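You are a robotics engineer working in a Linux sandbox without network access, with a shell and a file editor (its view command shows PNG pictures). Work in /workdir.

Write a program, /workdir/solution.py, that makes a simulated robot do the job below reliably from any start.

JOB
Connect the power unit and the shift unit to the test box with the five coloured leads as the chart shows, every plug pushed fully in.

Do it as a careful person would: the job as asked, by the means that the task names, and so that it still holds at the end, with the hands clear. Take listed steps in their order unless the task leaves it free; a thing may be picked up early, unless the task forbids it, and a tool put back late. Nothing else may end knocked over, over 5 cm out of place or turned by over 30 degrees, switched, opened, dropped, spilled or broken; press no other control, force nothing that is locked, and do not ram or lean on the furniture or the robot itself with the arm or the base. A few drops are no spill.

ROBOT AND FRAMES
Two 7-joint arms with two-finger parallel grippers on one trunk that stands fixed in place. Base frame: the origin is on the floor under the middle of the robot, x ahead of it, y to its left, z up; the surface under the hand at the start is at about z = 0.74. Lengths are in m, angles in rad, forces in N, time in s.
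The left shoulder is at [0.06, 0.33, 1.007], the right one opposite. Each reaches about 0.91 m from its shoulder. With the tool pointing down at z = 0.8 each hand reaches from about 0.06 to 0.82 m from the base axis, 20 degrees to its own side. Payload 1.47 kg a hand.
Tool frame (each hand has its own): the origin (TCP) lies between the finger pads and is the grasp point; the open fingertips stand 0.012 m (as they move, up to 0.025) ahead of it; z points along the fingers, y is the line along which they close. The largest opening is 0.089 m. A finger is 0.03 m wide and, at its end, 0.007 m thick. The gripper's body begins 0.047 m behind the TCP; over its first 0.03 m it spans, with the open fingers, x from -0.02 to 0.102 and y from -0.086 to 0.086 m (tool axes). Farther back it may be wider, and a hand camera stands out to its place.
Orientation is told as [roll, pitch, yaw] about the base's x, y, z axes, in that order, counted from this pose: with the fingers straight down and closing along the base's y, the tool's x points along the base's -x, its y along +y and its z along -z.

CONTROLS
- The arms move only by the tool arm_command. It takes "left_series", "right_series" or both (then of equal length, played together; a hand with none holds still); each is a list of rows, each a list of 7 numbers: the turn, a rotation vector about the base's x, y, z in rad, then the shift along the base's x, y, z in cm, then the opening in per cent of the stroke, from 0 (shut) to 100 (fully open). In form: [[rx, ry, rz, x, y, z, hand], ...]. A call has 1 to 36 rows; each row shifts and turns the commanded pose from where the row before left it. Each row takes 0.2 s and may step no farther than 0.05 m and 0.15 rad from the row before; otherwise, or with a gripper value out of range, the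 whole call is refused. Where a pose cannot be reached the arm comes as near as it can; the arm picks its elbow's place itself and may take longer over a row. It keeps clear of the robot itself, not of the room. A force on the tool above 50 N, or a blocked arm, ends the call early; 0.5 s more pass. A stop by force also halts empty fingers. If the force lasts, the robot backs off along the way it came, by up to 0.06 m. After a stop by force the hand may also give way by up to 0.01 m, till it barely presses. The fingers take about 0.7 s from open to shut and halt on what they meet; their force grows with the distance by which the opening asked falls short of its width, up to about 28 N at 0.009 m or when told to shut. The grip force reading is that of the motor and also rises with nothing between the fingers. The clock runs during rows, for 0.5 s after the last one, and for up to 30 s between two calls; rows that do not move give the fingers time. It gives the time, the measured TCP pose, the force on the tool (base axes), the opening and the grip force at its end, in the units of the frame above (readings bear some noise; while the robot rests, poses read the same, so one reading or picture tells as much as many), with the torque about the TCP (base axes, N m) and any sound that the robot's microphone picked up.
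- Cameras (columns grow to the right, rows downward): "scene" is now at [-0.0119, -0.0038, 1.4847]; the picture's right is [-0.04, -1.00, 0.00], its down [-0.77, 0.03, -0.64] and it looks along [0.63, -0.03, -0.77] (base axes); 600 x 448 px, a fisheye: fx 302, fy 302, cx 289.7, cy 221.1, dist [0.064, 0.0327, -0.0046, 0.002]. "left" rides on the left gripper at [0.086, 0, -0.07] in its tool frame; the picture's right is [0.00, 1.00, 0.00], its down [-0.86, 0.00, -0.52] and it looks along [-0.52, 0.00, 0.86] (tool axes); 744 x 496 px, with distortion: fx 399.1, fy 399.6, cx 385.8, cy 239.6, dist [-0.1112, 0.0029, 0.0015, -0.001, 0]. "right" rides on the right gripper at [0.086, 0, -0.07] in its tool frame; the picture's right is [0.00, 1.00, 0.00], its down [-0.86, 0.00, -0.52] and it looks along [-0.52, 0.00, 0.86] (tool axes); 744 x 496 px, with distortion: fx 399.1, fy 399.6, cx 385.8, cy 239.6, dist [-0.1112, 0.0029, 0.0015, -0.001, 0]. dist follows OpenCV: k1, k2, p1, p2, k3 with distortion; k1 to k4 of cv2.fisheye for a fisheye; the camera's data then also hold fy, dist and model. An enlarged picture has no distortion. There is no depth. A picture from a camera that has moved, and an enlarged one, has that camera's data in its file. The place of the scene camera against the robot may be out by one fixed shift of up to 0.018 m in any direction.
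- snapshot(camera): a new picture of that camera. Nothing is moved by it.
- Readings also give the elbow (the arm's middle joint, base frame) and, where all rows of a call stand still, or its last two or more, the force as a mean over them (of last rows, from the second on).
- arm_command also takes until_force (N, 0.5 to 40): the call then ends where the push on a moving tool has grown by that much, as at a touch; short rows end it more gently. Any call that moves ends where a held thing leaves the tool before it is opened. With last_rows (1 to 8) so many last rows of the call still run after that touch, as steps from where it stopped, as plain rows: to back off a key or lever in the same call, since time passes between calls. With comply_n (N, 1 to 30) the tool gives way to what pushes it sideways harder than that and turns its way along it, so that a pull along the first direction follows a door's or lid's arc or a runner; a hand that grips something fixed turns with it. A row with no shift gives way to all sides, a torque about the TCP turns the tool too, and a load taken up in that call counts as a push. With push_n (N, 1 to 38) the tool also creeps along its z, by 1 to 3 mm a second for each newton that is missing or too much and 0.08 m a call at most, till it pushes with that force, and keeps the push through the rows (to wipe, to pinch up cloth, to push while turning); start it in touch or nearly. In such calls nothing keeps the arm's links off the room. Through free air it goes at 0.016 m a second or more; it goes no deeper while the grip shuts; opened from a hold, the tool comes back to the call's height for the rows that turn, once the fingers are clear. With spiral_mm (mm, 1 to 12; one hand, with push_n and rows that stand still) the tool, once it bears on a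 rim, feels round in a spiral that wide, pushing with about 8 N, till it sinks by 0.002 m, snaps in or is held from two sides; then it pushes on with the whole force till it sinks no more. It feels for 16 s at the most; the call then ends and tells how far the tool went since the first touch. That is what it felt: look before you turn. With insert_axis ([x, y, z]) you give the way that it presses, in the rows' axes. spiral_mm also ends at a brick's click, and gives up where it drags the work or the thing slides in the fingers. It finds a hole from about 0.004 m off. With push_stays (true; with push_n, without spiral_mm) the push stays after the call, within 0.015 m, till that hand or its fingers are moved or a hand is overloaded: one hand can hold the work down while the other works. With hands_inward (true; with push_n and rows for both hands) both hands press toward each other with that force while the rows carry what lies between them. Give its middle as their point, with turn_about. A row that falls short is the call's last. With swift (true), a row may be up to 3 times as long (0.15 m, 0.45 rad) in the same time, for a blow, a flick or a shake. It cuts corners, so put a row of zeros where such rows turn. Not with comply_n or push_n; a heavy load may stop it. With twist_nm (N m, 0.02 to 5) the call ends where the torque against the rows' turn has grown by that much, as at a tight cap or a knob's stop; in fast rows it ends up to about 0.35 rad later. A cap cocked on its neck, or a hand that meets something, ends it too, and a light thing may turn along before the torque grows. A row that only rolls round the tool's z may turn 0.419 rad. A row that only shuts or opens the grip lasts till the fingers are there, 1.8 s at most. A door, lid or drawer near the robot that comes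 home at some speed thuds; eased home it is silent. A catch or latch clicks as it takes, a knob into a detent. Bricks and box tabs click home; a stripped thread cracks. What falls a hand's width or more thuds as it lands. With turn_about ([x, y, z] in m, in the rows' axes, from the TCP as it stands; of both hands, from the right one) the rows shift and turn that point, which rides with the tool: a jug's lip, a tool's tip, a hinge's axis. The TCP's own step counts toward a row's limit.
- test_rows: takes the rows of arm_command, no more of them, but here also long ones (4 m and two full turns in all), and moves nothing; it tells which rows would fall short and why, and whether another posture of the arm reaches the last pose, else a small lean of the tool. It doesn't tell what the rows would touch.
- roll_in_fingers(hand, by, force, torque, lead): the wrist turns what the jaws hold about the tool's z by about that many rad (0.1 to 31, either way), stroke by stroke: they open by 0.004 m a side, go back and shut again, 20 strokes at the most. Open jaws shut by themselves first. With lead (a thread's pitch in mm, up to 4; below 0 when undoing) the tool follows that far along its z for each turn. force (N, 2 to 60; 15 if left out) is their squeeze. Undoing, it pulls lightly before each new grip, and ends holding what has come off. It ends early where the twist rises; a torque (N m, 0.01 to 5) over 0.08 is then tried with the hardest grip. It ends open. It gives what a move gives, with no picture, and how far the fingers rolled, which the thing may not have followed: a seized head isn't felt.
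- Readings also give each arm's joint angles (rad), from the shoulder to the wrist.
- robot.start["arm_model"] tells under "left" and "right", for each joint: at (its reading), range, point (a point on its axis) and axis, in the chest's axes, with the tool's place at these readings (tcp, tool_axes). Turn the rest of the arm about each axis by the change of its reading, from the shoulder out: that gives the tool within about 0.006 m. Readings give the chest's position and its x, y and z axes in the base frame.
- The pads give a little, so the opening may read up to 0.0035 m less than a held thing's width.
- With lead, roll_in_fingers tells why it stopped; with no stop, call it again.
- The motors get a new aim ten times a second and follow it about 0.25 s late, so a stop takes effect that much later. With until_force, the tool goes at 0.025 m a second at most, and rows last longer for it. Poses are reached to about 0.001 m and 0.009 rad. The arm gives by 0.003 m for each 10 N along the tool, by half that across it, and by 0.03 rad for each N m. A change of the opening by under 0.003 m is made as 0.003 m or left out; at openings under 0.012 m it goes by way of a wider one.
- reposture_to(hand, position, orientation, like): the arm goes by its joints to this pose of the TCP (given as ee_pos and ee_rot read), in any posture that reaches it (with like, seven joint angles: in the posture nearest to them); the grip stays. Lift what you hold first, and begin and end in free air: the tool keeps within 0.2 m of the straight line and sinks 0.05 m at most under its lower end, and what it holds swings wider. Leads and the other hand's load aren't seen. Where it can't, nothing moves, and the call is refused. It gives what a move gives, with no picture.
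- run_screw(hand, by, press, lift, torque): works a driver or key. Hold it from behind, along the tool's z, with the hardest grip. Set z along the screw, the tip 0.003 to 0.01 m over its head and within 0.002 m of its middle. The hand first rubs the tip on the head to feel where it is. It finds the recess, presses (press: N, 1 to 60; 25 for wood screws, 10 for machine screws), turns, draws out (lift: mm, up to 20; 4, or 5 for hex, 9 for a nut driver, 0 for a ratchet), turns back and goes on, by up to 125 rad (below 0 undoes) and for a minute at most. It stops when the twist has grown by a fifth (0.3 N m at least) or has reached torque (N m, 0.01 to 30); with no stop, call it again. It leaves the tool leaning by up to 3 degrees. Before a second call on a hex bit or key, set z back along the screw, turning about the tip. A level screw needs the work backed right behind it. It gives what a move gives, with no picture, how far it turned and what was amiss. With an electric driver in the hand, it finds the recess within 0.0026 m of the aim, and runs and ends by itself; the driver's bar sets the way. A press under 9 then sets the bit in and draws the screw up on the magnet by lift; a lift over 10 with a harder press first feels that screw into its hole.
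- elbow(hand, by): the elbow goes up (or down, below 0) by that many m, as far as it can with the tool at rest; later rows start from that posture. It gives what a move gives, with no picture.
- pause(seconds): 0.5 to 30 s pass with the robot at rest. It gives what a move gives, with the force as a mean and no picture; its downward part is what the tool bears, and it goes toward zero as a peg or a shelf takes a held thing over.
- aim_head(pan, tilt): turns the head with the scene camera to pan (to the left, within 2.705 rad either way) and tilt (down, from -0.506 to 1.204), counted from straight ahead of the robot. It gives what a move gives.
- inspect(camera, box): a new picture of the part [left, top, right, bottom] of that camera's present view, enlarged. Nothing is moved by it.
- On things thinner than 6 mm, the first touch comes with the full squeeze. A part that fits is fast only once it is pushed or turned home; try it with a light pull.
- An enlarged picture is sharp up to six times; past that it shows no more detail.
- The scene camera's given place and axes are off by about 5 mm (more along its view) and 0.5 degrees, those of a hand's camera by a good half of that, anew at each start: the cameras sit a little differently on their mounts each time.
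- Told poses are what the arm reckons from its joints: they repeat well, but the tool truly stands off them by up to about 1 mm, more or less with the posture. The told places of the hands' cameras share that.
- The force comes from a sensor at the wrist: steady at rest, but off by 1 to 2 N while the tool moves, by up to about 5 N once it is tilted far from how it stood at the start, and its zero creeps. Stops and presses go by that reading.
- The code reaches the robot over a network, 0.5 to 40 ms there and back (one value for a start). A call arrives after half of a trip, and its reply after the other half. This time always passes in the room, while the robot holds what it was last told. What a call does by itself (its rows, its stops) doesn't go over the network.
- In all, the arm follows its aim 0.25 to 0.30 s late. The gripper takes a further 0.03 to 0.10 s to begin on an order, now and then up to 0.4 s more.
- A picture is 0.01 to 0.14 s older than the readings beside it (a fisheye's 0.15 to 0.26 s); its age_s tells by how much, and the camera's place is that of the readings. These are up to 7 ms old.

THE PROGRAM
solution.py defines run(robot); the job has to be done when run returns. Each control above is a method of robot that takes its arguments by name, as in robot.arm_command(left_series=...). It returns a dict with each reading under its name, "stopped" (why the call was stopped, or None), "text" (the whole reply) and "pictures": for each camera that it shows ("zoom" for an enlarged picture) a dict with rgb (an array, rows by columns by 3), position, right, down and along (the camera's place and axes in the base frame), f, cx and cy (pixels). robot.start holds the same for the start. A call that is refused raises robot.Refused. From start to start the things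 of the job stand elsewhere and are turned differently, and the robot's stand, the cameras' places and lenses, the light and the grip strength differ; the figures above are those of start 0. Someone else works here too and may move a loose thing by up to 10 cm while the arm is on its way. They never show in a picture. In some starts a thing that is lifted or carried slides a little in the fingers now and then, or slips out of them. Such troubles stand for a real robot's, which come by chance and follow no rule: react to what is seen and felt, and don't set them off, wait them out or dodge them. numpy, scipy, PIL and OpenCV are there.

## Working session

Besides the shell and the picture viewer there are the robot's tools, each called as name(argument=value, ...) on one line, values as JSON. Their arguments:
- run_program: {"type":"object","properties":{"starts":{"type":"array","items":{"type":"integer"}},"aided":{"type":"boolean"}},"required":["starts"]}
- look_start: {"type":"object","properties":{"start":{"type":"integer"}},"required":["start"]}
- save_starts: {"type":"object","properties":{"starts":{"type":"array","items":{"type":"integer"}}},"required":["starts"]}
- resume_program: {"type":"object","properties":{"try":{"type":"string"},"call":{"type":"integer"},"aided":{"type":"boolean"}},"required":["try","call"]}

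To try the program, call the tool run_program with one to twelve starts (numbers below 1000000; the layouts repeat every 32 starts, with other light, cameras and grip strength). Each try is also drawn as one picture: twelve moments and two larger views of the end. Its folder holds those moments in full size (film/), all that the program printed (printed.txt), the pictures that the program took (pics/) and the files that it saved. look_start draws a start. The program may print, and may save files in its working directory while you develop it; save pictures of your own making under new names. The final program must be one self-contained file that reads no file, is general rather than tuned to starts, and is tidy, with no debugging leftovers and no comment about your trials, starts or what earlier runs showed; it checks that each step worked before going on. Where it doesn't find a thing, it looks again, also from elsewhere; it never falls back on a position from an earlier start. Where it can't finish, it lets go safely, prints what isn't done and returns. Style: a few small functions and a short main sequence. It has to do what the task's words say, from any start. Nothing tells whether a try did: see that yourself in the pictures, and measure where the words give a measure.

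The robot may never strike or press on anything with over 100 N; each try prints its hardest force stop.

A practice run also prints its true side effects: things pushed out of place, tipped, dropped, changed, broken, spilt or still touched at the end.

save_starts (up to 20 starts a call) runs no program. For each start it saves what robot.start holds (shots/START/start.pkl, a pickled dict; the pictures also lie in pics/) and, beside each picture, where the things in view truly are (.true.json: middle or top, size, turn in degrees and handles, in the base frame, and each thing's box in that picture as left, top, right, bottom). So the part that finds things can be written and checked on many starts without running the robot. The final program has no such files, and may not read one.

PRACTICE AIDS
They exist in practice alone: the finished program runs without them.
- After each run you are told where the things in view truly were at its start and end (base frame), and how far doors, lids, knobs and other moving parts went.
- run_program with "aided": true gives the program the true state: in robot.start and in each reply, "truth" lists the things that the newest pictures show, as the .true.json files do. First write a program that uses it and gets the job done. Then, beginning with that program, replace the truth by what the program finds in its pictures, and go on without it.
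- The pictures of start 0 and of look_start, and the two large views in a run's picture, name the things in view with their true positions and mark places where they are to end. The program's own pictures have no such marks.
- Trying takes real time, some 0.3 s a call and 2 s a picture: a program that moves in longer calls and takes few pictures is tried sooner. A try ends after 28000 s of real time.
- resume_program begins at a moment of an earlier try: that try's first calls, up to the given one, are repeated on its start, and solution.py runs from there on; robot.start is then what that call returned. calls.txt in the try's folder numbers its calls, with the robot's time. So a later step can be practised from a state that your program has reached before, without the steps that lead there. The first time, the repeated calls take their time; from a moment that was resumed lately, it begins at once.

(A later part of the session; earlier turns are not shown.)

```bash
cd /workdir && wc -l src/*.py && cat src/10_base.py
```

```text
  210 src/10_base.py
  121 src/20_panel.py
   77 src/30_chart.py
  162 src/40_plugs.py
  256 src/50_plan.py
  220 src/60_hands.py
   35 src/90_main.py
 1081 total
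"""Connect the power unit and the shift unit to the test box as the chart shows."""
from collections import namedtuple
from functools import lru_cache

import cv2
import numpy as np
from scipy.optimize import least_squares, linear_sum_assignment, minimize
from scipy.spatial.distance import cdist
from scipy.spatial.transform import Rotation

BENCH = 0.74
UP = np.array([0.0, 0.0, 1.0])
NOWHERE = np.zeros((0, 3))
SIDES = {"left": 1, "right": -1}
STROKE = 0.0888                               # opening of the fingers at 100 per cent
REACH = 0.025                                 # fingertips ahead of the TCP, nearly shut
BODY = np.array([0.036, 0.018, 0.014])        # a plug's body: length, width, height
TIP = 0.030                                   # from the middle of the body to the end of the nose
CABLE = 0.36                                  # length of a lead between its plugs
SOCKET_HEIGHT = 0.042
CHART_LEAN = 0.3
FINGERS = 0.026                               # opening with which the fingers straddle a plug
CARRY = BENCH + 0.10                          # height of the TCP that clears the plugs in their sockets
HOVER = BENCH + 0.16
COLOURS = {"red": (0.9, 0.2, 0.2), "yellow": (1.0, 0.85, 0.15), "blue": (0.15, 0.4, 0.9),
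           "white": (1.0, 1.0, 1.0), "black": (0.15, 0.15, 0.15)}


class Trouble(Exception):
    """The job cannot go on."""


# ---------------------------------------------------------------- geometry

def turn(yaw, pitch=0.0):
    """Axes with x along the heading."""
    return Rotation.from_euler("yz", [pitch, yaw]).as_matrix()


def tool_axes(yaw, pitch=0.0):
    return turn(yaw, pitch) * [-1, 1, -1]


def wrapped(angle):
    return (angle + np.pi) % (2 * np.pi) - np.pi


def lattice(*ranges):
    """All combinations of the given x, y and z values, as an array of points."""
    return np.stack(np.meshgrid(*map(np.atleast_1d, ranges), indexing="ij"), -1)


def patch(back, front, right, left, step):
    """A level grid of points."""
    return lattice(np.arange(back, front, step), np.arange(right, left, step), 0)[:, :, 0]


def count_near(places, place, distance):
    return sum(np.linalg.norm(other[:2] - place[:2]) < distance for other in places)


def ramp(values, middle, half):
    """A soft step from 0 to 1."""
    return np.clip((values - middle) / (2 * half) + 0.5, 0, 1)


def span(half, step):
    return np.arange(-round(half / step), round(half / step) + 1) * step


class Frame:
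    """A place with a heading: x ahead, y to the left, z up."""

    def __init__(self, place, yaw):
        self.place, self.yaw = np.array(place, float), float(yaw)

    def world(self, local):
        return self.place + np.asarray(local, float) @ turn(self.yaw).T

    def local(self, points):
        return (points - self.place) @ turn(self.yaw)

    def shifted(self, *local):
        return Frame(self.world(local), self.yaw)


class View:
    """An enlarged (undistorted) picture with its camera."""

    def __init__(self, picture):
        self.rgb = picture["rgb"].astype(np.float32)
        self.told = np.array(picture["position"]), np.column_stack(
            [picture["right"], picture["down"], picture["along"]])
        self.f, self.middle = picture["f"], np.array([picture["cx"], picture["cy"]])
        self.correct(np.zeros(6))

    def correct(self, mount):
        """Apply the error of the camera's mount: a shift and a turn in its own axes."""
        place, axes = self.told
        self.place = place + axes @ mount[:3]
        self.axes = axes @ Rotation.from_rotvec(mount[3:]).as_matrix()
        return self

    def pixels(self, points):
        local = (points - self.place) @ self.axes
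        return self.middle + self.f * local[..., :2] / np.maximum(local[..., 2:], 1e-6)

    def on_level(self, pixels, z):
        rays = np.insert((pixels - self.middle) / self.f, 2, 1.0, axis=-1) @ self.axes.T
        return self.place + rays * (z - self.place[2]) / rays[..., 2:]

    def sample(self, image, points, outside=0.0):
        at = self.pixels(points).astype(np.float32)
        flat = at.reshape(len(at), -1, 2)
        values = cv2.remap(image, flat, None, cv2.INTER_LINEAR, borderValue=(outside,) * 4)
        return values.reshape(at.shape[:-1] + image.shape[2:])


# ---------------------------------------------------------------- the robot

class Hand:
    """One arm with its gripper and its camera."""

    def __init__(self, robot, side):
        self.robot, self.side, self.sign = robot, side, SIDES[side]
        self.opening, self.mount, self.heard = STROKE, np.zeros(6), []
        self.read(robot.start)
        self.lens = lens = robot.start["pictures"][side]
        self.eye = (lens["position"] - self.place) @ self.axes
        self.eye_axes = self.axes.T @ np.column_stack([lens["right"], lens["down"], lens["along"]])

    def read(self, reply):
        self.place = np.array(reply[self.side + "_ee_pos"])
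        self.axes = Rotation.from_euler("xyz", reply[self.side + "_ee_rot"]).as_matrix() * [-1, 1, -1]
        self.width, self.force = reply[self.side + "_grip_width"], np.array(reply[self.side + "_force"])
        self.stopped = reply["stopped"]
        self.heard += [line for line in reply["text"].splitlines() if line.startswith("heard")]

    def row(self, rotation=(0, 0, 0), shift=(0, 0, 0)):
        return [*map(float, rotation), *(100 * float(v) for v in shift), 100 * self.opening / STROKE]

    def rows(self, poses, step=0.045):
        rows, (place, axes) = [], (self.place, self.axes)
        for new_place, new_axes in poses:
            shift, rotation = new_place - place, Rotation.from_matrix(new_axes @ axes.T).as_rotvec()
            count = int(max(np.linalg.norm(shift) / step, np.linalg.norm(rotation) / 0.14)) + 1
            rows += [self.row(rotation / count, shift / count)] * count
            place, axes = new_place, new_axes
        return rows

    def play(self, rows, **options):
        """Run the rows; false if they were stopped."""
        for first in range(0, len(rows), 36):
            self.read(self.robot.arm_command(**{self.side + "_series": rows[first:first + 36]}, **options))
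            if self.stopped:
                return False
        return True

    def go(self, *poses, step=0.045, **options):
        """Go through the poses and settle; false if the last one is not reached."""
        done = self.play(self.rows(poses, step) + [self.row()], **options)
        place, axes = poses[-1]
        astray = Rotation.from_matrix(axes @ self.axes.T).magnitude()
        return done and np.linalg.norm(place - self.place) < 0.004 and astray < 0.04

    def reaches(self, *poses):
        rows = self.rows(poses, step=0.5)
        return len(rows) <= 36 and "every row is in reach" in self.robot.test_rows(**{self.side + "_series": rows})["text"]

    def shift(self, by, **options):
        return self.go((self.place + by, self.axes), **options)

    def grip(self, opening):
        self.opening = opening
        self.play([self.row()] * 2)

    def aimed(self, target, distance, yaw, pitch, slant=0.0):
        """The pose from which the camera sees the target, slant away from its middle."""
        axes = tool_axes(yaw, pitch)
        sight = self.eye_axes @ [0, np.sin(slant), np.cos(slant)]
        return target - axes @ (self.eye + distance * sight), axes

    def look(self, points):
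        """A picture that holds the points, as large as may be."""
        local = ((points.reshape(-1, 3) - self.place) @ self.axes - self.eye) @ self.eye_axes
        flat = np.clip(local[:, :2] / np.maximum(local[:, 2:], 1e-3), -1.3, 1.3)
        flat *= 1 + self.lens["dist"][0] * np.minimum((flat ** 2).sum(1, keepdims=True), 2)
        pixels = flat * self.lens["f"] + [self.lens["cx"], self.lens["cy"]]
        size = np.array(self.lens["rgb"].shape[1::-1])
        low, high = np.clip(pixels.min(0), 0, size - 60), np.clip(pixels.max(0), 60, size)
        reply = self.robot.inspect(camera=self.side, box=[int(v) for v in (*low, *high)])
        return View(reply["pictures"]["zoom"]).correct(self.mount)

    def step_aside(self):
        self.opening = STROKE if self.place[2] > BENCH + 0.15 else self.opening
        rest = np.array([0.30, 0.48 * self.sign, BENCH + 0.27])
        above = np.array([*self.place[:2], max(self.place[2], BENCH + 0.2)])
        self.go((above, self.axes), (rest, tool_axes(0)))


def head_view(robot, target, half_angle):
    """Turn the head to the target and enlarge what lies round it."""
    lens = robot.start["pictures"]["scene"]
    way = target - lens["position"]
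    robot.aim_head(pan=float(np.arctan2(way[1], way[0])), tilt=float(np.arctan2(-way[2], np.hypot(*way[:2]))))
    robot.pause(seconds=0.5)
    half = lens["f"] * half_angle
    box = [lens["cx"] - half, lens["cy"] - half, lens["cx"] + half, lens["cy"] + half]
    return View(robot.inspect(camera="scene", box=[int(v) for v in box])["pictures"]["zoom"])
```

```bash
cd /workdir && cat src/50_plan.py
```

```text
# ---------------------------------------------------------------- what lies where

class Job:
    """The hands, the sockets, and the leads as they were last seen."""

    def __init__(self, hands, panel, wiring):
        self.hands, self.panel, self.wiring = hands, panel, wiring
        self.pushed = {}                      # sockets pushed into, with the gap first seen afterwards
        self.filled, self.proud, self.loose, self.cables = set(), {}, [], {}
        self.setbacks, self.misses = [], []   # places of plugs and of grasps that came to nothing

    def open_sockets(self, colour):
        return [socket for socket, its in self.wiring.items() if its == colour and socket not in self.filled]

    def plugs(self):
        return self.loose + [seated(self.wiring[socket], socket) for socket in self.filled]

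    def outlines_but(self, plug):
        others = [other for other in self.plugs()
                  if other.colour != plug.colour or np.linalg.norm(other.place - plug.place) > 0.012]
        return np.vstack([NOWHERE] + [other.outline() for other in others])

    def socket_for(self, plug):
        """The left plug of a lead goes to its left socket."""
        mates = [other for other in self.loose if other.colour == plug.colour and other is not plug]
        sockets = sorted(self.open_sockets(plug.colour), key=lambda socket: socket.place[1])
        if mates:
            return sockets[int(plug.place[1] > mates[0].place[1])]
        return min(sockets, key=lambda socket: np.linalg.norm(socket.place - plug.place))

    def cable(self, sight, colour, grid):
        """Points of a lead's cable over a grid on the bench; it hangs higher near its sockets."""
        ends = [socket.place for socket in self.filled if self.wiring[socket] == colour]
        away = np.min([np.linalg.norm(grid - end, axis=-1) for end in ends], axis=0) if ends else 1
        heights = np.interp(away, [0.07, 0.16], [SOCKET_HEIGHT, 0.022 if len(ends) == 2 else 0.004])
        return sight.cable(colour, grid + np.multiply.outer(heights, UP))

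    def on_bench(self, view, grid):
        sight = Sight(view, grid[::3, ::3])
        sight.erase_beyond(self.panel.shifted(-0.003, 0, 0.01))
        for socket in self.filled:
            sight.erase(seated(self.wiring[socket], socket))
        return sight

    def check_sockets(self, hand):
        """See which sockets on this hand's side hold their plug, and which plugs stand proud."""
        sockets = [socket for socket in self.pushed if (self.panel.local(socket.place)[1] + 0.02) * hand.sign > 0]
        if not sockets:
            return
        row = self.panel.shifted(0, 0, SOCKET_HEIGHT)
        view = hand.look(row.world(lattice([-0.07, 0.01], hand.sign * np.array([-0.03, 0.33]), 0)))
        sight = Sight(view, self.panel.world(patch(-0.1, 0, -0.4, 0.4, 0.005)))
        sight.erase_beyond(row.shifted(0, 0, BODY[2] / 2))
        for socket in sockets:
            home = seated(self.wiring[socket], socket)
            plug, rating = polish(sight.judge(home), home)
            gap, aside, _ = -home.frame.local(plug.place)
            print('   check', plug.colour, round(1000 * gap, 1), round(1000 * aside, 1), round(rating, 2), truth_of(home))  # DEBUG
            self.filled.discard(socket)
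            self.proud.pop(socket, None)
            if rating > 0.25 and gap < 0.013 and abs(aside) < 0.006:
                self.filled.add(socket)
                self.pushed[socket] = gap if self.pushed[socket] is None else self.pushed[socket]
                if gap > min(self.pushed[socket] + 0.0009, 0.0025):
                    self.proud[socket] = gap

    def find_loose(self, sights):
        matches = [match for sight, grid in sights for colour in COLOURS if self.open_sockets(colour)
                   for match in sight.find_all(colour, grid)]
        self.loose = []
        for plug, rating in sorted(matches, key=lambda match: -match[1]):
            mates = [other for other in self.loose if other.colour == plug.colour]
            apart = all(np.linalg.norm(other.place - plug.place) > 0.014 for other in mates)
            if rating > 0.25 and apart and len(mates) < len(self.open_sockets(plug.colour)):
                self.loose.append(plug)
                print('   loose', plug.colour, self.panel.local(plug.place)[:2], round(np.degrees(plug.frame.yaw)), round(rating, 2), truth_of(plug))  # DEBUG
                for sight, _ in sights:
                    sight.erase(plug)

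    def survey(self, back=0.0, out=0.0):
        """Look at sockets, plugs and cables, with each hand above its half of the bench."""
        sights = []
        for hand in self.hands:
            hand.opening = STROKE
            middle = self.panel.world([-0.01 - back, (0.16 + out) * hand.sign, 0])
            hand.go(hand.aimed(middle, 0.34, self.panel.yaw, 0.3))
        for hand in self.hands if not (back or out) else ():
            self.check_sockets(hand)
        for hand in self.hands:
            grid = self.panel.world(patch(-0.30, -0.012, -0.02, 0.56, 0.002) * [1, hand.sign, 1])
            sights.append((self.on_bench(hand.look(grid[::5, ::5]), grid), grid))
        self.find_loose(sights)
        self.cables = {colour: np.vstack([self.cable(sight, colour, grid) for sight, grid in sights])
                       for colour in COLOURS}

    def lost(self):
        return len(self.wiring) - len(self.filled) - len(self.loose)


# ---------------------------------------------------------------- which plug comes next

def finger_reach(points, opening=FINGERS):
    """How far the fingers stand out from their middle, at the height of each point."""
    return opening / 2 + np.interp(points[:, 2] - BENCH, [0.015, 0.02, 0.038, 0.044], [0.009, 0.014, 0.014, 0.018])


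def gripper_clears(job, frame):
    """Whether the gripper, lowered with this place and heading, stays off the boxes."""
    corners = [[0.02, 0.058, 0], [0.02, -0.058, 0], [-0.1, 0.055, 0], [-0.1, -0.055, 0]]
    return job.panel.local(frame.world(corners))[:, 0].max() < -0.001


def crowding(job, plug, points):
    """From 0 where the points leave the plug free to be taken, to 1 where they cover it."""
    if len(points) < 3:
        return 0.0
    middle = -0.005 if gripper_clears(job, plug.frame.shifted(-0.017, 0, 0)) else -0.04
    spine = plug.world([[middle + along, 0, 0] for along in (-0.009, 0, 0.009)])
    needed = np.where(points[:, 2] > BENCH + 0.009, finger_reach(points), 0.008)
    gaps = cdist(spine[:, :2], points[:, :2]).min(0) - needed
    return float(ramp(-np.sort(gaps)[2], -0.003, 0.016) ** 2)


def course(one, other):
    """How a lead will roughly lie between two plugs, from the first one on."""
    t = np.linspace(0, 1, 80)[:, None]
    weights = [1, 3, 3, 1] * t ** np.arange(4) * (1 - t) ** np.arange(3, -1, -1)
    for arm in np.arange(0.04, 0.3, 0.01):
        ends = [[-0.028, 0, 0], [-0.028 - arm, 0, 0]]
        curve = weights @ np.vstack([one.world(ends), other.world(ends[::-1])])
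        if np.linalg.norm(np.diff(curve, axis=0), axis=1).sum() > CABLE:
            break
    return np.vstack([one.outline(), curve[:-16] - 0.06 * (t * (1 - t))[:-16] * UP])


def next_plug(job):
    """The first plug of the order in which the leads will be least in the way."""
    loose, plugs = job.loose, job.plugs()
    homes = {plug: seated(plug.colour, job.socket_for(plug)) for plug in loose}

    @lru_cache(None)
    def hindrance(plug, colour, moved):
        lead = [homes[end] if end in moved else end for end in plugs if end.colour == colour and end is not plug]
        parts = [NOWHERE] + [end.outline() for end in lead]
        if colour == plug.colour and lead and lead[0] in loose:
            return crowding(job, plug, parts[1]) + np.linalg.norm(homes[plug].place - plug.place)
        if colour == plug.colour:
            parts += [course(end, plug) for end in lead]
        elif moved and len(lead) == 2:
            parts += [course(*lead), course(*lead[::-1])]
        else:
            parts.append(job.cables[colour])
        half_done = colour != plug.colour and sum(end in loose for end in lead) == 1
        return crowding(job, plug, np.vstack(parts)) + 0.1 * half_done

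    @lru_cache(None)
    def effort(moved):
        options = []
        for k, plug in enumerate(loose):
            if plug not in moved:
                cost = sum(hindrance(plug, colour, frozenset(end for end in moved if end.colour == colour))
                           for colour in COLOURS)
                cost += 0 if moved else 0.15 * count_near(job.setbacks, plug.place, 0.012) ** 2
                options.append((cost + effort(moved | {plug})[0], k))
        return min(options, default=(0.0, None))

    print('   effort', effort(frozenset()))  # DEBUG
    return loose[effort(frozenset())[1]]


# ---------------------------------------------------------------- where to take it

Grasp = namedtuple("Grasp", "frame opening height entry on_body snared fit_to_insert")


def other_cables(job, sight, plug, tail, grid):
    """Points of all cables near a plug but its own tail."""
    others = [colour for colour in COLOURS if colour != plug.colour]
    seen = np.vstack([job.cable(sight, colour, grid) for colour in others])
    on_top = abs(plug.frame.local(sight.view.on_level(sight.view.pixels(seen), BENCH + BODY[2])))[:, :2] < [0.016, 0.007]
    sight.erase(plug, 0.001)
    own = sight.cable(plug.colour, grid + 0.004 * UP)
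    own = own[cdist(own[:, :2], [frame.place[:2] for frame in tail]).min(1) > 0.006]
    return np.vstack([own, seen[on_top.all(1)]] + [job.cable(sight, colour, grid) for colour in others])


def under_fingers(points, frame, opening, margin=0.0):
    along, aside, _ = abs(frame.local(points)).T
    return points[(along < 0.0165 + margin) & (aside < finger_reach(points, opening) + margin)]


def way_in(job, frame, solid, cables):
    """The nearest place where the shut fingers get down between hanging cables to slide to the frame, or None."""
    hanging, high = (points[points[:, 2] > BENCH + 0.012] for points in (cables, solid))
    shifts = lattice(span(0.036, 0.006), span(0.036, 0.006), 0).reshape(-1, 3)
    for shift in sorted(shifts, key=np.linalg.norm):
        entry = frame.shifted(*shift)
        if len(under_fingers(hanging, entry, 0, 0.003)) < 2 and gripper_clears(job, entry):
            if not any(len(under_fingers(high, frame.shifted(*part * shift), 0, 0.001)) for part in (0.33, 0.67, 1)):
                return entry.place
    return None


def rate_grasp(job, plug, frame, on_body, fit, solid, cables):
    """The cost of taking the plug or its tail there, and the grasp."""
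    opening, entry, cost = FINGERS if on_body else 0.016, None, 0
    points = under_fingers(cables, frame, opening)
    high = points[:, 2] > BENCH + (0.019 if on_body else 0.014)
    if high.sum() > 3 and (entry := way_in(job, frame, solid, cables)) is not None:
        cost, points = 5 + 400 * np.linalg.norm(entry - frame.place), points[~high]
    hanging, between = points[:, 2] > BENCH + 0.009, abs(frame.local(points)[:, 1]) < opening / 2 + 0.003
    on_top = (abs(plug.frame.local(points))[:, :2] < [0.017, 0.008]).all(1)
    caught = (between & (hanging | on_top | (not on_body))).sum()
    snared, height = caught > 3, (0.002 if len(points) < 4 else 0.0055) if on_body else 0.0003
    cost += 60 * (snared or not fit) + 30 * snared + caught + (0.1 + 0.3 * hanging).sum()
    cost += 40 * count_near(job.misses, frame.place, 0.005)
    return cost, Grasp(frame, opening, height, entry, on_body, snared, fit and not snared)


def plan_grasp(job, plug, tail, cables, flip):
    """The best grasp along the plug or its tail, or None."""
    spots = [(800 * abs(along + 0.005) + 4000 * abs(aside), plug.frame.shifted(along, aside, 0), True, -0.02 < along <= 0)
             for along in np.arange(-0.025, 0.02, 0.004) for aside in (0, -0.002, 0.002)]
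    spots += [(15 + 1.5 * k, frame, False, False) for k, frame in enumerate(tail[2:])]
    solid, least, best = job.outlines_but(plug), np.inf, None
    for cost, frame, on_body, fit in sorted(spots, key=lambda spot: spot[0]):
        frame = Frame(frame.place, frame.yaw + flip)
        blocked = len(under_fingers(solid, frame, FINGERS if on_body else 0.016)) or not gripper_clears(job, frame)
        if not blocked and cost + 60 * (not fit) < least:
            more, grasp = rate_grasp(job, plug, frame, on_body, fit and not flip, solid, cables)
            least, best = (cost + more, grasp) if cost + more < least else (least, best)
    print('   grasp', best and (round(least), *(1000 * plug.frame.local(best.frame.place)[:2]).round().tolist(), best.entry is not None and (1000 * best.frame.local(best.entry)[:2]).round().tolist(), 'ok' if best.fit_to_insert else 'MOVE snared' if best.snared else 'MOVE'), len(tail))  # DEBUG
    return best


def free_spot(job, plug, yaw, drag=None):
    """A place nearby where the plug can be taken more easily; drag is the grasp if it can't be lifted there."""
    solid = job.outlines_but(plug)
    cables = np.vstack([points for colour, points in job.cables.items() if colour != plug.colour])
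    mates = [other.place for other in job.plugs() if other.colour == plug.colour] + [plug.place]
    options = []
    for shift in lattice(span(0.1, 0.0125), span(0.1, 0.0125), 0).reshape(-1, 3):
        spot, way = lying(plug.colour, plug.place + shift, yaw), np.linalg.norm(shift)
        depth = -job.panel.local(spot.place)[0]
        if not 0.06 < depth < 0.22 or cdist([spot.place], mates).max() > 0.3:
            continue
        cost = crowding(job, spot, solid) + crowding(job, spot, cables) + 2 * way + 4 * max(depth - 0.14, 0)
        cost += not gripper_clears(job, spot.frame.shifted(0.01, 0, 0))
        if drag:
            path = drag.frame.place[:2] + np.outer(np.linspace(0.2, 1, 9), shift[:2])
            cost += 3 * (cdist(path, solid[:, :2]).min(0) < finger_reach(solid) - 0.004).any() + 2 * (way < 0.025)
            cost += 0.003 * (cdist(path, cables[:, :2]).min(0) < 0.015).sum()
            cost += 3 * (not drag.on_body and shift @ (plug.place - drag.frame.place) > -0.4 * way * np.linalg.norm(plug.place - drag.frame.place))
        options.append((cost, spot))
    return min(options, key=lambda option: option[0], default=(0, plug))[1]
```

```bash
cd /workdir && cat src/60_hands.py src/90_main.py
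```

```text
# ---------------------------------------------------------------- handling a plug

class Hold:
    """How a plug sits in a hand."""

    def __init__(self, hand, plug):
        self.hand, self.colour, self.width = hand, plug.colour, hand.width
        self.note(plug)

    def note(self, plug):
        self.offset, self.turned = (plug.place - self.hand.place) @ self.hand.axes, self.hand.axes.T @ plug.axes

    def plug(self):
        return Plug(self.colour, self.hand.place + self.hand.axes @ self.offset, self.hand.axes @ self.turned)

    def pose(self, plug):
        """The pose of the hand that gives the held plug this one's pose."""
        axes = plug.axes @ self.turned.T
        return plug.place - axes @ self.offset, axes

    def short_of(self, home):
        return -home.frame.local(self.plug().place)[0]

    def kept(self):
        return abs(self.hand.width - self.width) < 0.002

    def usable(self):
        """Look how the plug sits now; false if it is gone or too far askew to be plugged in."""
        plug = self.plug()
        tilt, rise = slippage(self.hand.look(plug.world(lattice(*np.outer([0.045, 0.025, 0.015], [-1, 1])))), plug)
        if not (self.kept() and -0.11 < self.turned[2, 0] + tilt < 0.45 and abs(rise) < 0.005):
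            return False
        self.note(plug.moved(rise * plug.axes[:, 2], tilt * plug.axes[:, 1]))
        return True


def raised(pose, height):
    return np.array([*pose[0][:2], height]), pose[1]


def choose_hand(job, plug, socket):
    """A hand that reaches the plug, and whether it takes it back to front; the other hand makes way."""
    lean = plug.place[1] + socket.place[1] + 0.2 * plug.frame.yaw
    hands = sorted(job.hands, key=lambda hand: -hand.sign * lean)
    for flip in (0, np.pi) if abs(plug.frame.yaw) < 1.65 else (np.pi, 0):
        for hand, other in (hands, hands[::-1]):
            other.step_aside()
            pose = plug.place + 0.02 * UP, tool_axes(plug.frame.yaw + flip)
            if hand.reaches(raised(pose, HOVER), pose):
                return hand, flip
    return None, 0


def close_look(job, hand, plug, flip):
    """Look at the plug from above and plan the grasp; gives the plug as seen and the grasp, or None."""
    hand.opening = FINGERS
    hand.go(raised((plug.place, tool_axes(plug.frame.yaw + flip)), HOVER))
    grid = plug.frame.world(patch(-0.16, 0.07, -0.08, 0.08, 0.0015) - BODY[2] / 2 * UP)
    sight = job.on_bench(hand.look(grid[::4, ::4]), grid)
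    found, rating = polish(sight.judge(plug), plug)
    print('   close', (1000 * plug.frame.local(found.place)[:2]).round(1), round(np.degrees(found.frame.yaw - plug.frame.yaw), 1), round(rating, 2), truth_of(found))  # DEBUG
    if rating < 0.2 or np.linalg.norm(found.place - plug.place) > 0.008:
        return plug, None
    tail = sight.tail(found)
    return found, plan_grasp(job, found, tail, other_cables(job, sight, found, tail, grid), flip)


def lower(hand, pose, height):
    """Bring the fingertips down to this height over the bench, gently at the last; false if they land early."""
    level = BENCH + REACH + height
    rests = [rest for rest in np.linspace(0.014, 0, 8) if level + rest < hand.place[2]]
    hand.go(*(raised(pose, level + rest) for rest in rests + [0]), until_force=3.5)
    print('   down', round(hand.place[2] - level, 4), hand.stopped)  # DEBUG
    return hand.place[2] < level + 0.005


def slip_in(hand, grasp):
    """Go down beside hanging cables with the fingers shut, then push the cables aside from below."""
    axes, height = tool_axes(grasp.frame.yaw), 0.016 if grasp.on_body else 0.011
    hand.opening = 0.001
    hand.go(raised((grasp.entry, axes), CARRY))
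    if not lower(hand, (grasp.entry, axes), height):
        return False
    hand.go(raised((grasp.frame.place, axes), hand.place[2]), step=0.004, until_force=3.5)
    print('   swept', (1000 * grasp.frame.local(hand.place)[:2]).round(1), hand.stopped)  # DEBUG
    hand.grip(grasp.opening)
    return np.linalg.norm(grasp.frame.local(hand.place)[:2]) < 0.004


def take(hand, grasp):
    """Bring the fingers round the plug and shut them; false if something is in the way or nothing there."""
    pose = grasp.frame.place, tool_axes(grasp.frame.yaw)
    if grasp.entry is None:
        hand.opening = grasp.opening
        hand.go(raised(pose, CARRY))
    elif not slip_in(hand, grasp):
        return False
    if not lower(hand, pose, grasp.height):
        return False
    hand.grip(0)
    print('   width', hand.width)  # DEBUG
    return hand.width > 0.002


def let_go(hand, room):
    """Open the fingers by so much and draw them back; wider if something hangs on them."""
    for opening in (hand.opening or hand.width + room, 0.06, STROKE):
        hand.grip(opening)
        clear = hand.place - 0.04 * hand.axes[:, 2]
        upright = tool_axes(np.arctan2(-hand.axes[1, 0], -hand.axes[0, 0]))
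        if hand.go((clear, hand.axes), raised((clear, upright), max(clear[2], HOVER)), until_force=3):
            return
        print('   hung', hand.stopped, hand.place)  # DEBUG


def carry(hold, plug, height=CARRY):
    """Bring the held plug over the others to this pose; false if it snags or is lost."""
    hand, pose = hold.hand, hold.pose(plug)
    arrived = hand.go(raised((hand.place, hand.axes), height), raised(pose, height), pose, until_force=5)
    if not arrived: print('   carry', hand.stopped, hand.place, pose[0], hand.width)  # DEBUG
    return arrived and hold.kept()


def put_down(hold, spot, height=CARRY):
    """Lay the plug down at the spot, or short of it if something holds it back."""
    hand = hold.hand
    print('   park', spot.place[:2], round(np.degrees(spot.frame.yaw)), round(height - BENCH, 3))  # DEBUG
    if hold.kept() and not carry(hold, spot, height) and hold.kept() and hand.place[2] > hold.pose(spot)[0][2] + 0.015:
        hand.go(raised((hand.place, hand.axes), hold.pose(spot)[0][2]), until_force=3.5)


def roll_over(hold, spot):
    """Tip a plug that lies on its edge far enough for it to fall flat."""
    hand = hold.hand
    print('   roll')  # DEBUG
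    if carry(hold, spot.moved(0.02 * UP)):
        tipped = spot.moved(0.02 * UP, -0.85 * hand.sign * spot.axes[:, 0])
        hand.go(hold.pose(tipped), until_force=5)
        hand.shift(-0.025 * UP, until_force=3)
        hand.shift(0.003 * UP)


def push_home(hold, home, forces):
    """Feel for the hole and push, harder if need be; true once the plug snaps home."""
    hand = hold.hand
    hand.heard = []
    for force in forces:
        hand.play([hand.row()] * 2, push_n=force, spiral_mm=4, insert_axis=home.axes[:, 0].tolist(),
                  turn_about=(hold.plug().world([TIP, 0, 0]) - hand.place).tolist())
        print('   pushed', force, (1000 * home.frame.local(hold.plug().place)).round(1), hand.heard, hand.width, hand.stopped)  # DEBUG
        if any("snap" in sound for sound in hand.heard):
            return True
        if not -0.003 < hold.short_of(home) < 0.008 or not hold.kept():
            break
    return False


def insert(job, hold, socket):
    """Carry the plug to the socket and push it in; else it ends clear of the socket, still held."""
    hand, home = hold.hand, seated(hold.colour, socket)
    ahead = home.axes[:, 0]
    hand.go(raised((hand.place - 0.008 * ahead, hand.axes), CARRY), until_force=5)
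    if not (hold.usable() and carry(hold, home.moved(-0.024 * ahead)) and hold.usable()):
        return False
    hand.go(hold.pose(home.moved(-0.014 * ahead)), until_force=5)
    job.pushed[socket] = None
    if push_home(hold, home, (22, 28, 32)):
        return True
    hand.shift(-0.03 * ahead, step=0.005)
    return False


def deal_with(job, hold, plug, grasp, socket):
    """Plug it in if it is held well, else bring it to lie better; true if it is in."""
    width = hold.width
    yaw = plug.frame.yaw - np.clip(plug.frame.yaw, -0.9, 0.9) * (abs(plug.frame.yaw) > 0.6)
    if grasp.snared or not grasp.on_body:
        put_down(hold, free_spot(job, plug, plug.frame.yaw, grasp), hold.hand.place[2] + 0.002)
    elif abs(width - BODY[2]) < 0.0015:
        roll_over(hold, free_spot(job, plug, yaw))
    elif abs(width - BODY[1]) < 0.0015:
        if grasp.fit_to_insert and insert(job, hold, socket):
            return True
        put_down(hold, free_spot(job, plug, yaw))
    return False


def advance(job, plug):
    """Take a loose plug and bring it a step further."""
    socket, done = job.socket_for(plug), False
    hand, flip = choose_hand(job, plug, socket)
    print('PLUG', plug.colour, hand and hand.side, job.panel.local(plug.place)[:2], round(np.degrees(plug.frame.yaw)), '->', round(job.panel.local(socket.place)[1], 3), REC.n, 'FLIP' if flip else '')  # DEBUG
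    plug, grasp = close_look(job, hand, plug, flip) if hand else (plug, None)
    if grasp:
        if take(hand, grasp):
            aside = plug.frame.local(hand.place)[1] if grasp.on_body else 0
            done = deal_with(job, Hold(hand, plug.moved(aside * plug.axes[:, 1])), plug, grasp, socket)
        let_go(hand, 0.008 if done else 0.028)
    if not done:
        job.setbacks.append(plug.place)
        job.misses += [grasp.frame.place] if grasp else []


def reseat(job, socket):
    """Take a plug that stands proud of its socket and push it home; one that jams is laid down again."""
    home = seated(job.wiring[socket], socket)
    plug = home.moved(-job.proud[socket] * home.axes[:, 0])
    hand = choose_hand(job, home, socket)[0]
    print('PLUG reseat', plug.colour, REC.n)  # DEBUG
    hand.go(raised((plug.place, tool_axes(socket.yaw)), HOVER))
    if take(hand, Grasp(plug.frame.shifted(-0.006, 0, 0), 0.032, SOCKET_HEIGHT - 0.005, None, True, False, True)):
        hold, job.pushed[socket] = Hold(hand, plug), None
        if not push_home(hold, home, [25]) and hold.short_of(home) > 0.002:
            hand.shift(-0.03 * home.axes[:, 0], step=0.005)
            put_down(hold, free_spot(job, lying(plug.colour, socket.world([-0.08, 0, 0]), 0), socket.yaw))
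    elif hand.width < 0.002:
        del job.pushed[socket], job.proud[socket]
        job.filled.discard(socket)
    let_go(hand, 0.012)

# ---------------------------------------------------------------- the job

def prepare(robot):
    """Find the sockets and read the chart."""
    hands = [Hand(robot, side) for side in SIDES]
    for hand in hands:
        hand.step_aside()
    boxes, places = survey_boxes(hands, find_test_box(robot))
    panel = Frame([*places[0].mean(0)[:2], BENCH], row_frame(np.concatenate(places)).yaw)
    sockets = [[Frame(place, panel.yaw) for place in box] for box in places]
    return Job(hands, panel, read_chart(robot, [box[0][1] for box in boxes], sockets))


def wire_up(job):
    """Look, deal with one plug, and look again, until all are seen to be home."""
    for _ in range(40):
        job.survey()
        for back, out in ((0.08, 0.0), (0.04, 0.15), (0.02, -0.04)):
            if job.lost() and not job.loose:
                job.survey(back, out)
        if job.loose:
            advance(job, next_plug(job))
        elif job.proud:
            reseat(job, next(iter(job.proud)))
        else:
            return


def run(robot):
    job = prepare(robot)
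    wire_up(job)
    print('! filled', len(job.filled), 'setbacks', len(job.setbacks), 'proud', len(job.proud))
    for hand in job.hands:
        hand.step_aside()
```

```bash
cd /workdir && cat src/40_plugs.py && cat tools.py && cat brief.py
```

```text
# ---------------------------------------------------------------- finding plugs

def cone(*sections):
    """Points round the x axis, for each section given as (x, radius)."""
    angles = np.arange(8) * np.pi / 4
    return np.array([[x, radius * np.cos(a), radius * np.sin(a)] for x, radius in sections for a in angles])


class Plug:
    """A plug, with the middle of its body as origin and its nose along x."""

    SHELL = lattice(*np.outer(BODY / 2, [-1, 1])).reshape(-1, 3)
    NOSE = lattice([0.018, TIP], [-0.0057, 0.0057], [-0.0038, 0.0038]).reshape(-1, 3)
    BOOT = cone((-0.018, 0.0045), (-0.028, 0.003))
    TAIL = cone((-0.028, 0.0023), (-0.045, 0.0023))
    BESIDE_TAIL = lattice([-0.048, -0.030], [-0.011, 0.011], 0).reshape(-1, 3)

    def __init__(self, colour, place, axes):
        self.colour, self.place, self.axes = colour, np.array(place, float), axes
        self.frame = Frame(place, np.arctan2(axes[1, 0], axes[0, 0]))

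    def world(self, local):
        return self.place + np.asarray(local) @ self.axes.T

    def outline(self):
        """Points that cover the plug as seen from above; in a socket, also the stiff start of its cable."""
        top = lattice(span(0.018, 0.003), [-0.009, 0, 0.009], 0.007).reshape(-1, 3)
        stiff = lattice(np.arange(-0.06, -0.028, 0.004), 0, 0).reshape(-1, 3)
        return self.world(np.vstack([top, self.NOSE, self.BOOT] + [stiff] * int(self.place[2] > BENCH + 0.03)))

    def moved(self, shift=(0, 0, 0), rotation=(0, 0, 0)):
        """The plug shifted and turned in the base's axes."""
        return Plug(self.colour, self.place + shift, cv2.Rodrigues(np.array(rotation, float))[0] @ self.axes)


def lying(colour, place, yaw):
    return Plug(colour, [*place[:2], BENCH + BODY[2] / 2], turn(yaw))


def seated(colour, socket):
    return Plug(colour, socket.world([-BODY[0] / 2, 0, 0]), turn(socket.yaw))


class Sight:
    """A picture of the bench, sorted by the colours of the leads."""

    def __init__(self, view, mat_points):
        redness, blueness, light = cv2.split(tints(view, mat_points))
        masks = {"red": ramp(redness, 0.6, 0.2), "yellow": ramp(-blueness, 0.35, 0.2), "blue": ramp(blueness, 0.38, 0.15)}
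        plain = 1 - np.max(list(masks.values()), axis=0)
        grey = ramp(redness + blueness, 0.19, 0.08)
        masks["white"] = plain * np.maximum(grey * ramp(light, -0.1, 0.1), ramp(light, 0.35, 0.08))
        masks["black"] = plain * np.maximum(grey * ramp(-light, 0.1, 0.1), ramp(-light, 0.8, 0.12))
        self.view, self.masks, self.known = view, masks, np.ones(light.shape, bool)

    def draw(self, image, plug, parts, value, corner=(0, 0)):
        for part in parts:
            outline = cv2.convexHull(np.int32(np.clip(self.view.pixels(plug.world(part)) - corner, -9000, 9000) * 16))
            cv2.fillConvexPoly(image, outline, value, cv2.LINE_AA, 4)
        return image

    def keep(self, where):
        self.masks = {colour: mask * where for colour, mask in self.masks.items()}
        self.known &= where

    def erase(self, plug, margin=0.002):
        """Take a known plug out of the masks."""
        size = 2 * int(margin * self.view.f / np.linalg.norm(plug.place - self.view.place)) + 3
        shape = self.draw(np.zeros(self.view.rgb.shape[:2], np.uint8), plug, [Plug.SHELL, Plug.NOSE, Plug.BOOT], 255)
        self.keep(cv2.dilate(shape, np.ones((size, size))) < 128)

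    def erase_beyond(self, edge):
        """Take out of the masks what is seen beyond the y axis of this frame."""
        pixels = np.indices(self.view.rgb.shape[1::-1]).T
        self.keep(edge.local(self.view.on_level(pixels, edge.place[2]))[..., 0] < 0)

    def cable(self, colour, points):
        """Those points of a grid that a cable of this colour covers."""
        return points[cv2.blur(self.view.sample(self.masks[colour], points), (2, 2)) > 0.6]

    def tail(self, plug):
        """Frames along the cable behind a plug, heading for it; it is followed on under other cables."""
        frames, bends = [plug.frame.shifted(-0.028, 0, -0.004)], span(0.45, 0.15)
        own, frame = self.masks[plug.colour], frames[0]
        likely = np.float32(own + 0.4 * (sum(self.masks.values()) - own + ~self.known))
        probe = lattice(-np.arange(0.002, 0.014, 0.002), [-0.001, 0.001], 0).reshape(-1, 3)
        for _ in range(20):
            onward = [Frame(frame.place, frame.yaw + bend) for bend in bends]
            seen = self.view.sample(likely, np.array([way.world(probe) for way in onward])).mean(1) - 0.3 * abs(bends)
            if seen.max() < 0.15:
                break
            frame = onward[seen.argmax()].shifted(-0.005, 0, 0)
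            if self.view.sample(own, frame.world([probe + [0.007, 0, 0]])).mean() > 0.15:
                frames.append(frame)
        return frames

    def judge(self, near):
        """A function that rates poses near the given plug: 1 for a perfect match."""
        size = self.view.rgb.shape[1::-1]
        pixels = self.view.pixels(near.place + lattice([-0.05, 0.05], [-0.05, 0.05], [-0.01, 0.01])).reshape(-1, 2)
        low, high = (np.clip(corner, 0, size).astype(int) for corner in (pixels.min(0), pixels.max(0)))
        if (high - low).min() < 5:
            return lambda plug: -1.0
        window = np.s_[low[1]:high[1], low[0]:high[0]]
        masks = {colour: mask[window] for colour, mask in self.masks.items()}
        own, dark = (1.4 * masks[colour] + 0.6 * sum(masks.values()) for colour in (near.colour, "black"))
        known = np.float32(self.known[window])
        evidence = cv2.merge([own - known, dark - known, own + 2 * known - 3, -1.5 * masks[near.colour]])
        layers = (Plug.BESIDE_TAIL, 3), (Plug.TAIL, 2), (Plug.NOSE, 1), (Plug.SHELL, 0), (Plug.BOOT, 1)

        def shape(plug):
            image = np.zeros(evidence.shape, np.uint8)
            for part, channel in layers:
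                self.draw(image, plug, [part], 255 * np.eye(4)[channel], low)
            return image.astype(np.float32)

        area = shape(near)[..., :3].sum() + 1
        return lambda plug: float(np.vdot(shape(plug), evidence) / area)

    def find(self, colour, place):
        """The best match of a plug lying at about this place, and its rating."""
        rate = self.judge(lying(colour, place, 0))
        yaws = np.arange(-np.pi, np.pi, np.pi / 12)
        best = yaws[np.argmax([rate(lying(colour, place, yaw)) for yaw in yaws])]
        both_ways = [polish(rate, lying(colour, place, yaw)) for yaw in (best, best + np.pi)]
        return max(both_ways, key=lambda match: match[1] + 0.12 * np.cos(match[0].frame.yaw))

    def find_all(self, colour, points):
        """Matches of plugs over a grid of points on the bench."""
        step = np.linalg.norm(points[0, 1] - points[0, 0])
        density = cv2.GaussianBlur(self.view.sample(self.masks[colour], points + 0.01 * UP), (0, 0), 0.007 / step)
        peaks = np.argwhere((density > 0.45) & (density == cv2.dilate(density, np.ones((int(0.02 / step),) * 2))))
        peaks = sorted(map(tuple, peaks), key=lambda peak: -density[peak])[:4]
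        return [self.find(colour, points[peak]) for peak in peaks]


def polish(rate, plug):
    """The best rated pose that the plug reaches by sliding and turning on its level, and its rating."""
    def pose(steps):
        return plug.moved([0.003 * steps[0], 0.003 * steps[1], 0], 0.15 * steps[2] * UP)

    fit = minimize(lambda steps: -rate(pose(steps)), np.zeros(3), method="Nelder-Mead",
                   options={"initial_simplex": np.eye(4, 3, -1), "xatol": 0.03, "fatol": 0.002})
    return pose(fit.x), -fit.fun


def slippage(view, plug):
    """By how much a held plug is tilted nose down and raised, going by its cross edges."""
    logs = np.log(cv2.blur(cv2.GaussianBlur(view.rgb, (0, 0), 2), (9, 1)) + 8)
    slope = np.sqrt(np.minimum(abs(cv2.Sobel(logs, cv2.CV_32F, 0, 1)).max(2), 0.27))
    sides, middle = [-0.0075, -0.0068, 0.0068, 0.0075], [-0.003, -0.001, 0.001, 0.003]
    edges = np.vstack([lattice(*edge).reshape(-1, 3) for edge in (
        (TIP, middle, 0.0036), (0.0177, sides + middle, 0.0067), (-0.0177, middle, 0.0067), (-0.0177, sides, -0.0067))])
    tilts, rises = span(0.5, 0.02), span(0.011, 0.0004)
    poses = np.array([plug.moved(rotation=tilt * plug.axes[:, 1]).world(edges) for tilt in tilts])
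    fits = view.sample(slope, poses[:, None] + rises[:, None, None] * plug.axes[:, 2]).mean(2)
    tilt, rise = np.unravel_index(fits.argmax(), fits.shape)
    print('   fit', round(-np.degrees(tilts[tilt])), round(fits[abs(tilts) < 0.07][:, abs(rises) < 0.004].max() / fits.max(), 2), round(1000 * rises[rise], 1), truth_of(plug))  # DEBUG
    if fits[abs(tilts) < 0.07][:, abs(rises) < 0.004].max() > 0.93 * fits.max():
        return 0.0, 0.0
    return tilts[tilt], rises[rise]
import cv2, numpy as np, glob, json
def montage(files, cols, out, scale=1.0, crop=None):
    ims=[]
    for f in files:
        im=cv2.imread(f) if isinstance(f,str) else f
        if crop: im=im[crop[1]:crop[3],crop[0]:crop[2]]
        if scale!=1: im=cv2.resize(im,None,fx=scale,fy=scale,interpolation=cv2.INTER_AREA if scale<1 else cv2.INTER_CUBIC)
        ims.append(im)
    h=max(i.shape[0] for i in ims); w=max(i.shape[1] for i in ims)
    rows=(len(ims)+cols-1)//cols
    M=np.zeros((rows*h,cols*w,3),np.uint8)
    for k,i in enumerate(ims):
        if i.ndim==2: i=cv2.cvtColor(i,cv2.COLOR_GRAY2BGR)
        M[(k//cols)*h:(k//cols)*h+i.shape[0],(k%cols)*w:(k%cols)*w+i.shape[1]]=i
    cv2.imwrite(out,M)
def load(f):
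    p=json.load(open(f.replace('.png','.json')))
    p={k:(np.array(v) if isinstance(v,list) else v) for k,v in p.items()}
    p['rgb']=cv2.imread(f)[:,:,::-1].copy()
    return p
def ray(p,u,v,flip=False):
    if flip: u=p['rgb'].shape[1]-1-u; v=p['rgb'].shape[0]-1-v
    x=(u-p['cx'])/p['f']; y=(v-p['cy'])/p.get('fy',p['f'])
    if 'dist' in p:
        if p['model']=='fisheye': x,y=cv2.fisheye.undistortPoints(np.array([[[x,y]]]),np.eye(3),p['dist'])[0,0]
        else: x,y=cv2.undistortPoints(np.array([[[x,y]]]),np.eye(3),p['dist'])[0,0]
    d=p['along']+x*p['right']+y*p['down']
    return p['position'],d/np.linalg.norm(d)
def tri(rays):
    A=np.zeros((3,3));b=np.zeros(3)
    for o,d in rays:
        M=np.eye(3)-np.outer(d,d);A+=M;b+=M@o
    X=np.linalg.solve(A,b)
    return X,max(np.linalg.norm(np.cross(X-o,d)) for o,d in rays)
def onplane(r,ax,val):
    o,d=r; return o+d*(val-o[ax])/d[ax]
import pickle
class Replay:
    """Replays a recorded try (replies in order)."""
    class Refused(Exception): pass
    def __init__(s,d):
        s.start,s.log=pickle.load(open(d+'/rec.pkl','rb')); s.i=0
        s.files=sorted(glob.glob(d+'/pics/*zoom.png'),key=lambda f:int(f.split('/')[-1].split('_')[0])); k=0
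        s.file={}
        for i,(n,kw,r) in enumerate(s.log):
            if 'zoom' in r['pictures']: s.file[i]=s.files[k]; k+=1
    def reply(s,i):
        n,kw,r=s.log[i]; r=dict(r)
        if i in s.file: r['pictures']={'zoom':dict(r['pictures']['zoom'],rgb=cv2.imread(s.file[i])[:,:,::-1].copy())}
        return r
    def __getattr__(s,name):
        def call(**kw):
            if s.i>=len(s.log): raise EOFError
            n=s.log[s.i][0]
            assert n==name,(s.i,n,name)
            s.i+=1
            return s.reply(s.i-1)
        return call
def zooms(d): return sorted(glob.glob(d+'/pics/*zoom.png'),key=lambda f:int(f.split('/')[-1].split('_')[0]))
_R={}
def rep(d):
    if d not in _R: _R[d]=Replay(glob.glob('runs/'+d)[0])
    return _R[d]
def pic(d,n):
    """picture of call number n (1-based) or the next one"""
    r=rep(d); i=min(k for k in r.file if k>=n-1); return cv2.imread(r.file[i])[::-1,::-1].copy()
def ortho(d,n,y0=0.40,y1=-0.40,z=0.01):
    """overview pair that precedes call n"""
    from sol import View,Frame,lattice
    r=rep(d); ks=sorted(r.file)
    pairs=[(a,b) for a,b in zip(ks,ks[1:]) if b==a+1 and r.log[a][1]['camera']=='left' and r.log[b][1]['camera']=='right' and b<n]
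    vs=[View(r.reply(i)['pictures']['zoom']) for i in pairs[-1]]
    f=[View(r.reply(i)['pictures']['zoom']) for i in pairs[0]]
    mid=(f[0].place+f[1].place)/2; panel=Frame([mid[0]+0.12,mid[1],0.74],0); H=[]
    for v,ys in zip(vs,(np.arange(y0,0,-0.001),np.arange(0,y1,-0.001))):
        H.append(v.sample(v.rgb,panel.world(lattice(np.arange(0.02,-0.28,-0.001),ys,z)[:,:,0])))
    im=np.hstack(H).astype(np.uint8)[:,:,::-1].copy(); cv2.putText(im,'%s %d'%(d,n),(5,295),0,.6,(0,0,255),2); return im
import sys,re,glob
# one line per attempt, only for attempts with something unusual
for d in sorted(glob.glob('runs/%s_*'%sys.argv[1])):
    if len(sys.argv)>2 and d.split('start')[1] not in sys.argv[2:]: continue
    txt=open(d+'/log.txt').read(); print('==',d); last=None
    for k,b in enumerate(txt.split('PLUG ')[1:]):
        L=[l.strip() for l in b.splitlines() if not re.match(r'\s*(loose|effort|cpu|!)',l)]
        def odd(l):
            m=re.search(r'truth d=\[(.*?)\] dyaw=(\S+) tilt=(\d+)',l)
            if l.startswith('check'): return float(l.split()[2])>1.5 or abs(float(l.split()[3]))>3
            if m and (max(abs(float(x)) for x in m[1].split())>2.4 or abs(float(m[2]))>3 or abs(int(m[3])-90)>2): return True
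            if l.startswith('grasp'): return 'ok' not in l
            if l.startswith('down'): return 'None' not in l
            if l.startswith('width'): return abs(float(l.split()[1])-0.018)>0.0006
            if l.startswith('pushed'): return 'snap' not in l or 'pushed 22' not in l
            if l.startswith('fit'): return float(l.split()[2])<0.94
            return not l.startswith(('peek','close'))
        O=[l for l in L[1:] if odd(l)]
        key=L[0][:18]+str([o[:8] for o in O])
        if O and key!=last:
            O=[re.sub(r' +',' ',re.sub(r'(\d\.\d{3})\d+',r'\1',re.sub(r"truth |stopped in row \d+ \(\w+ hand\): |; the commanded pose is now the measured one|\['heard: snap'\]$",'',l)))[:110] for l in O]
            print(k,re.sub(r'(\d\.\d{3})\d+',r'\1',L[0]),'|',' | '.join(O))
        last=key
```

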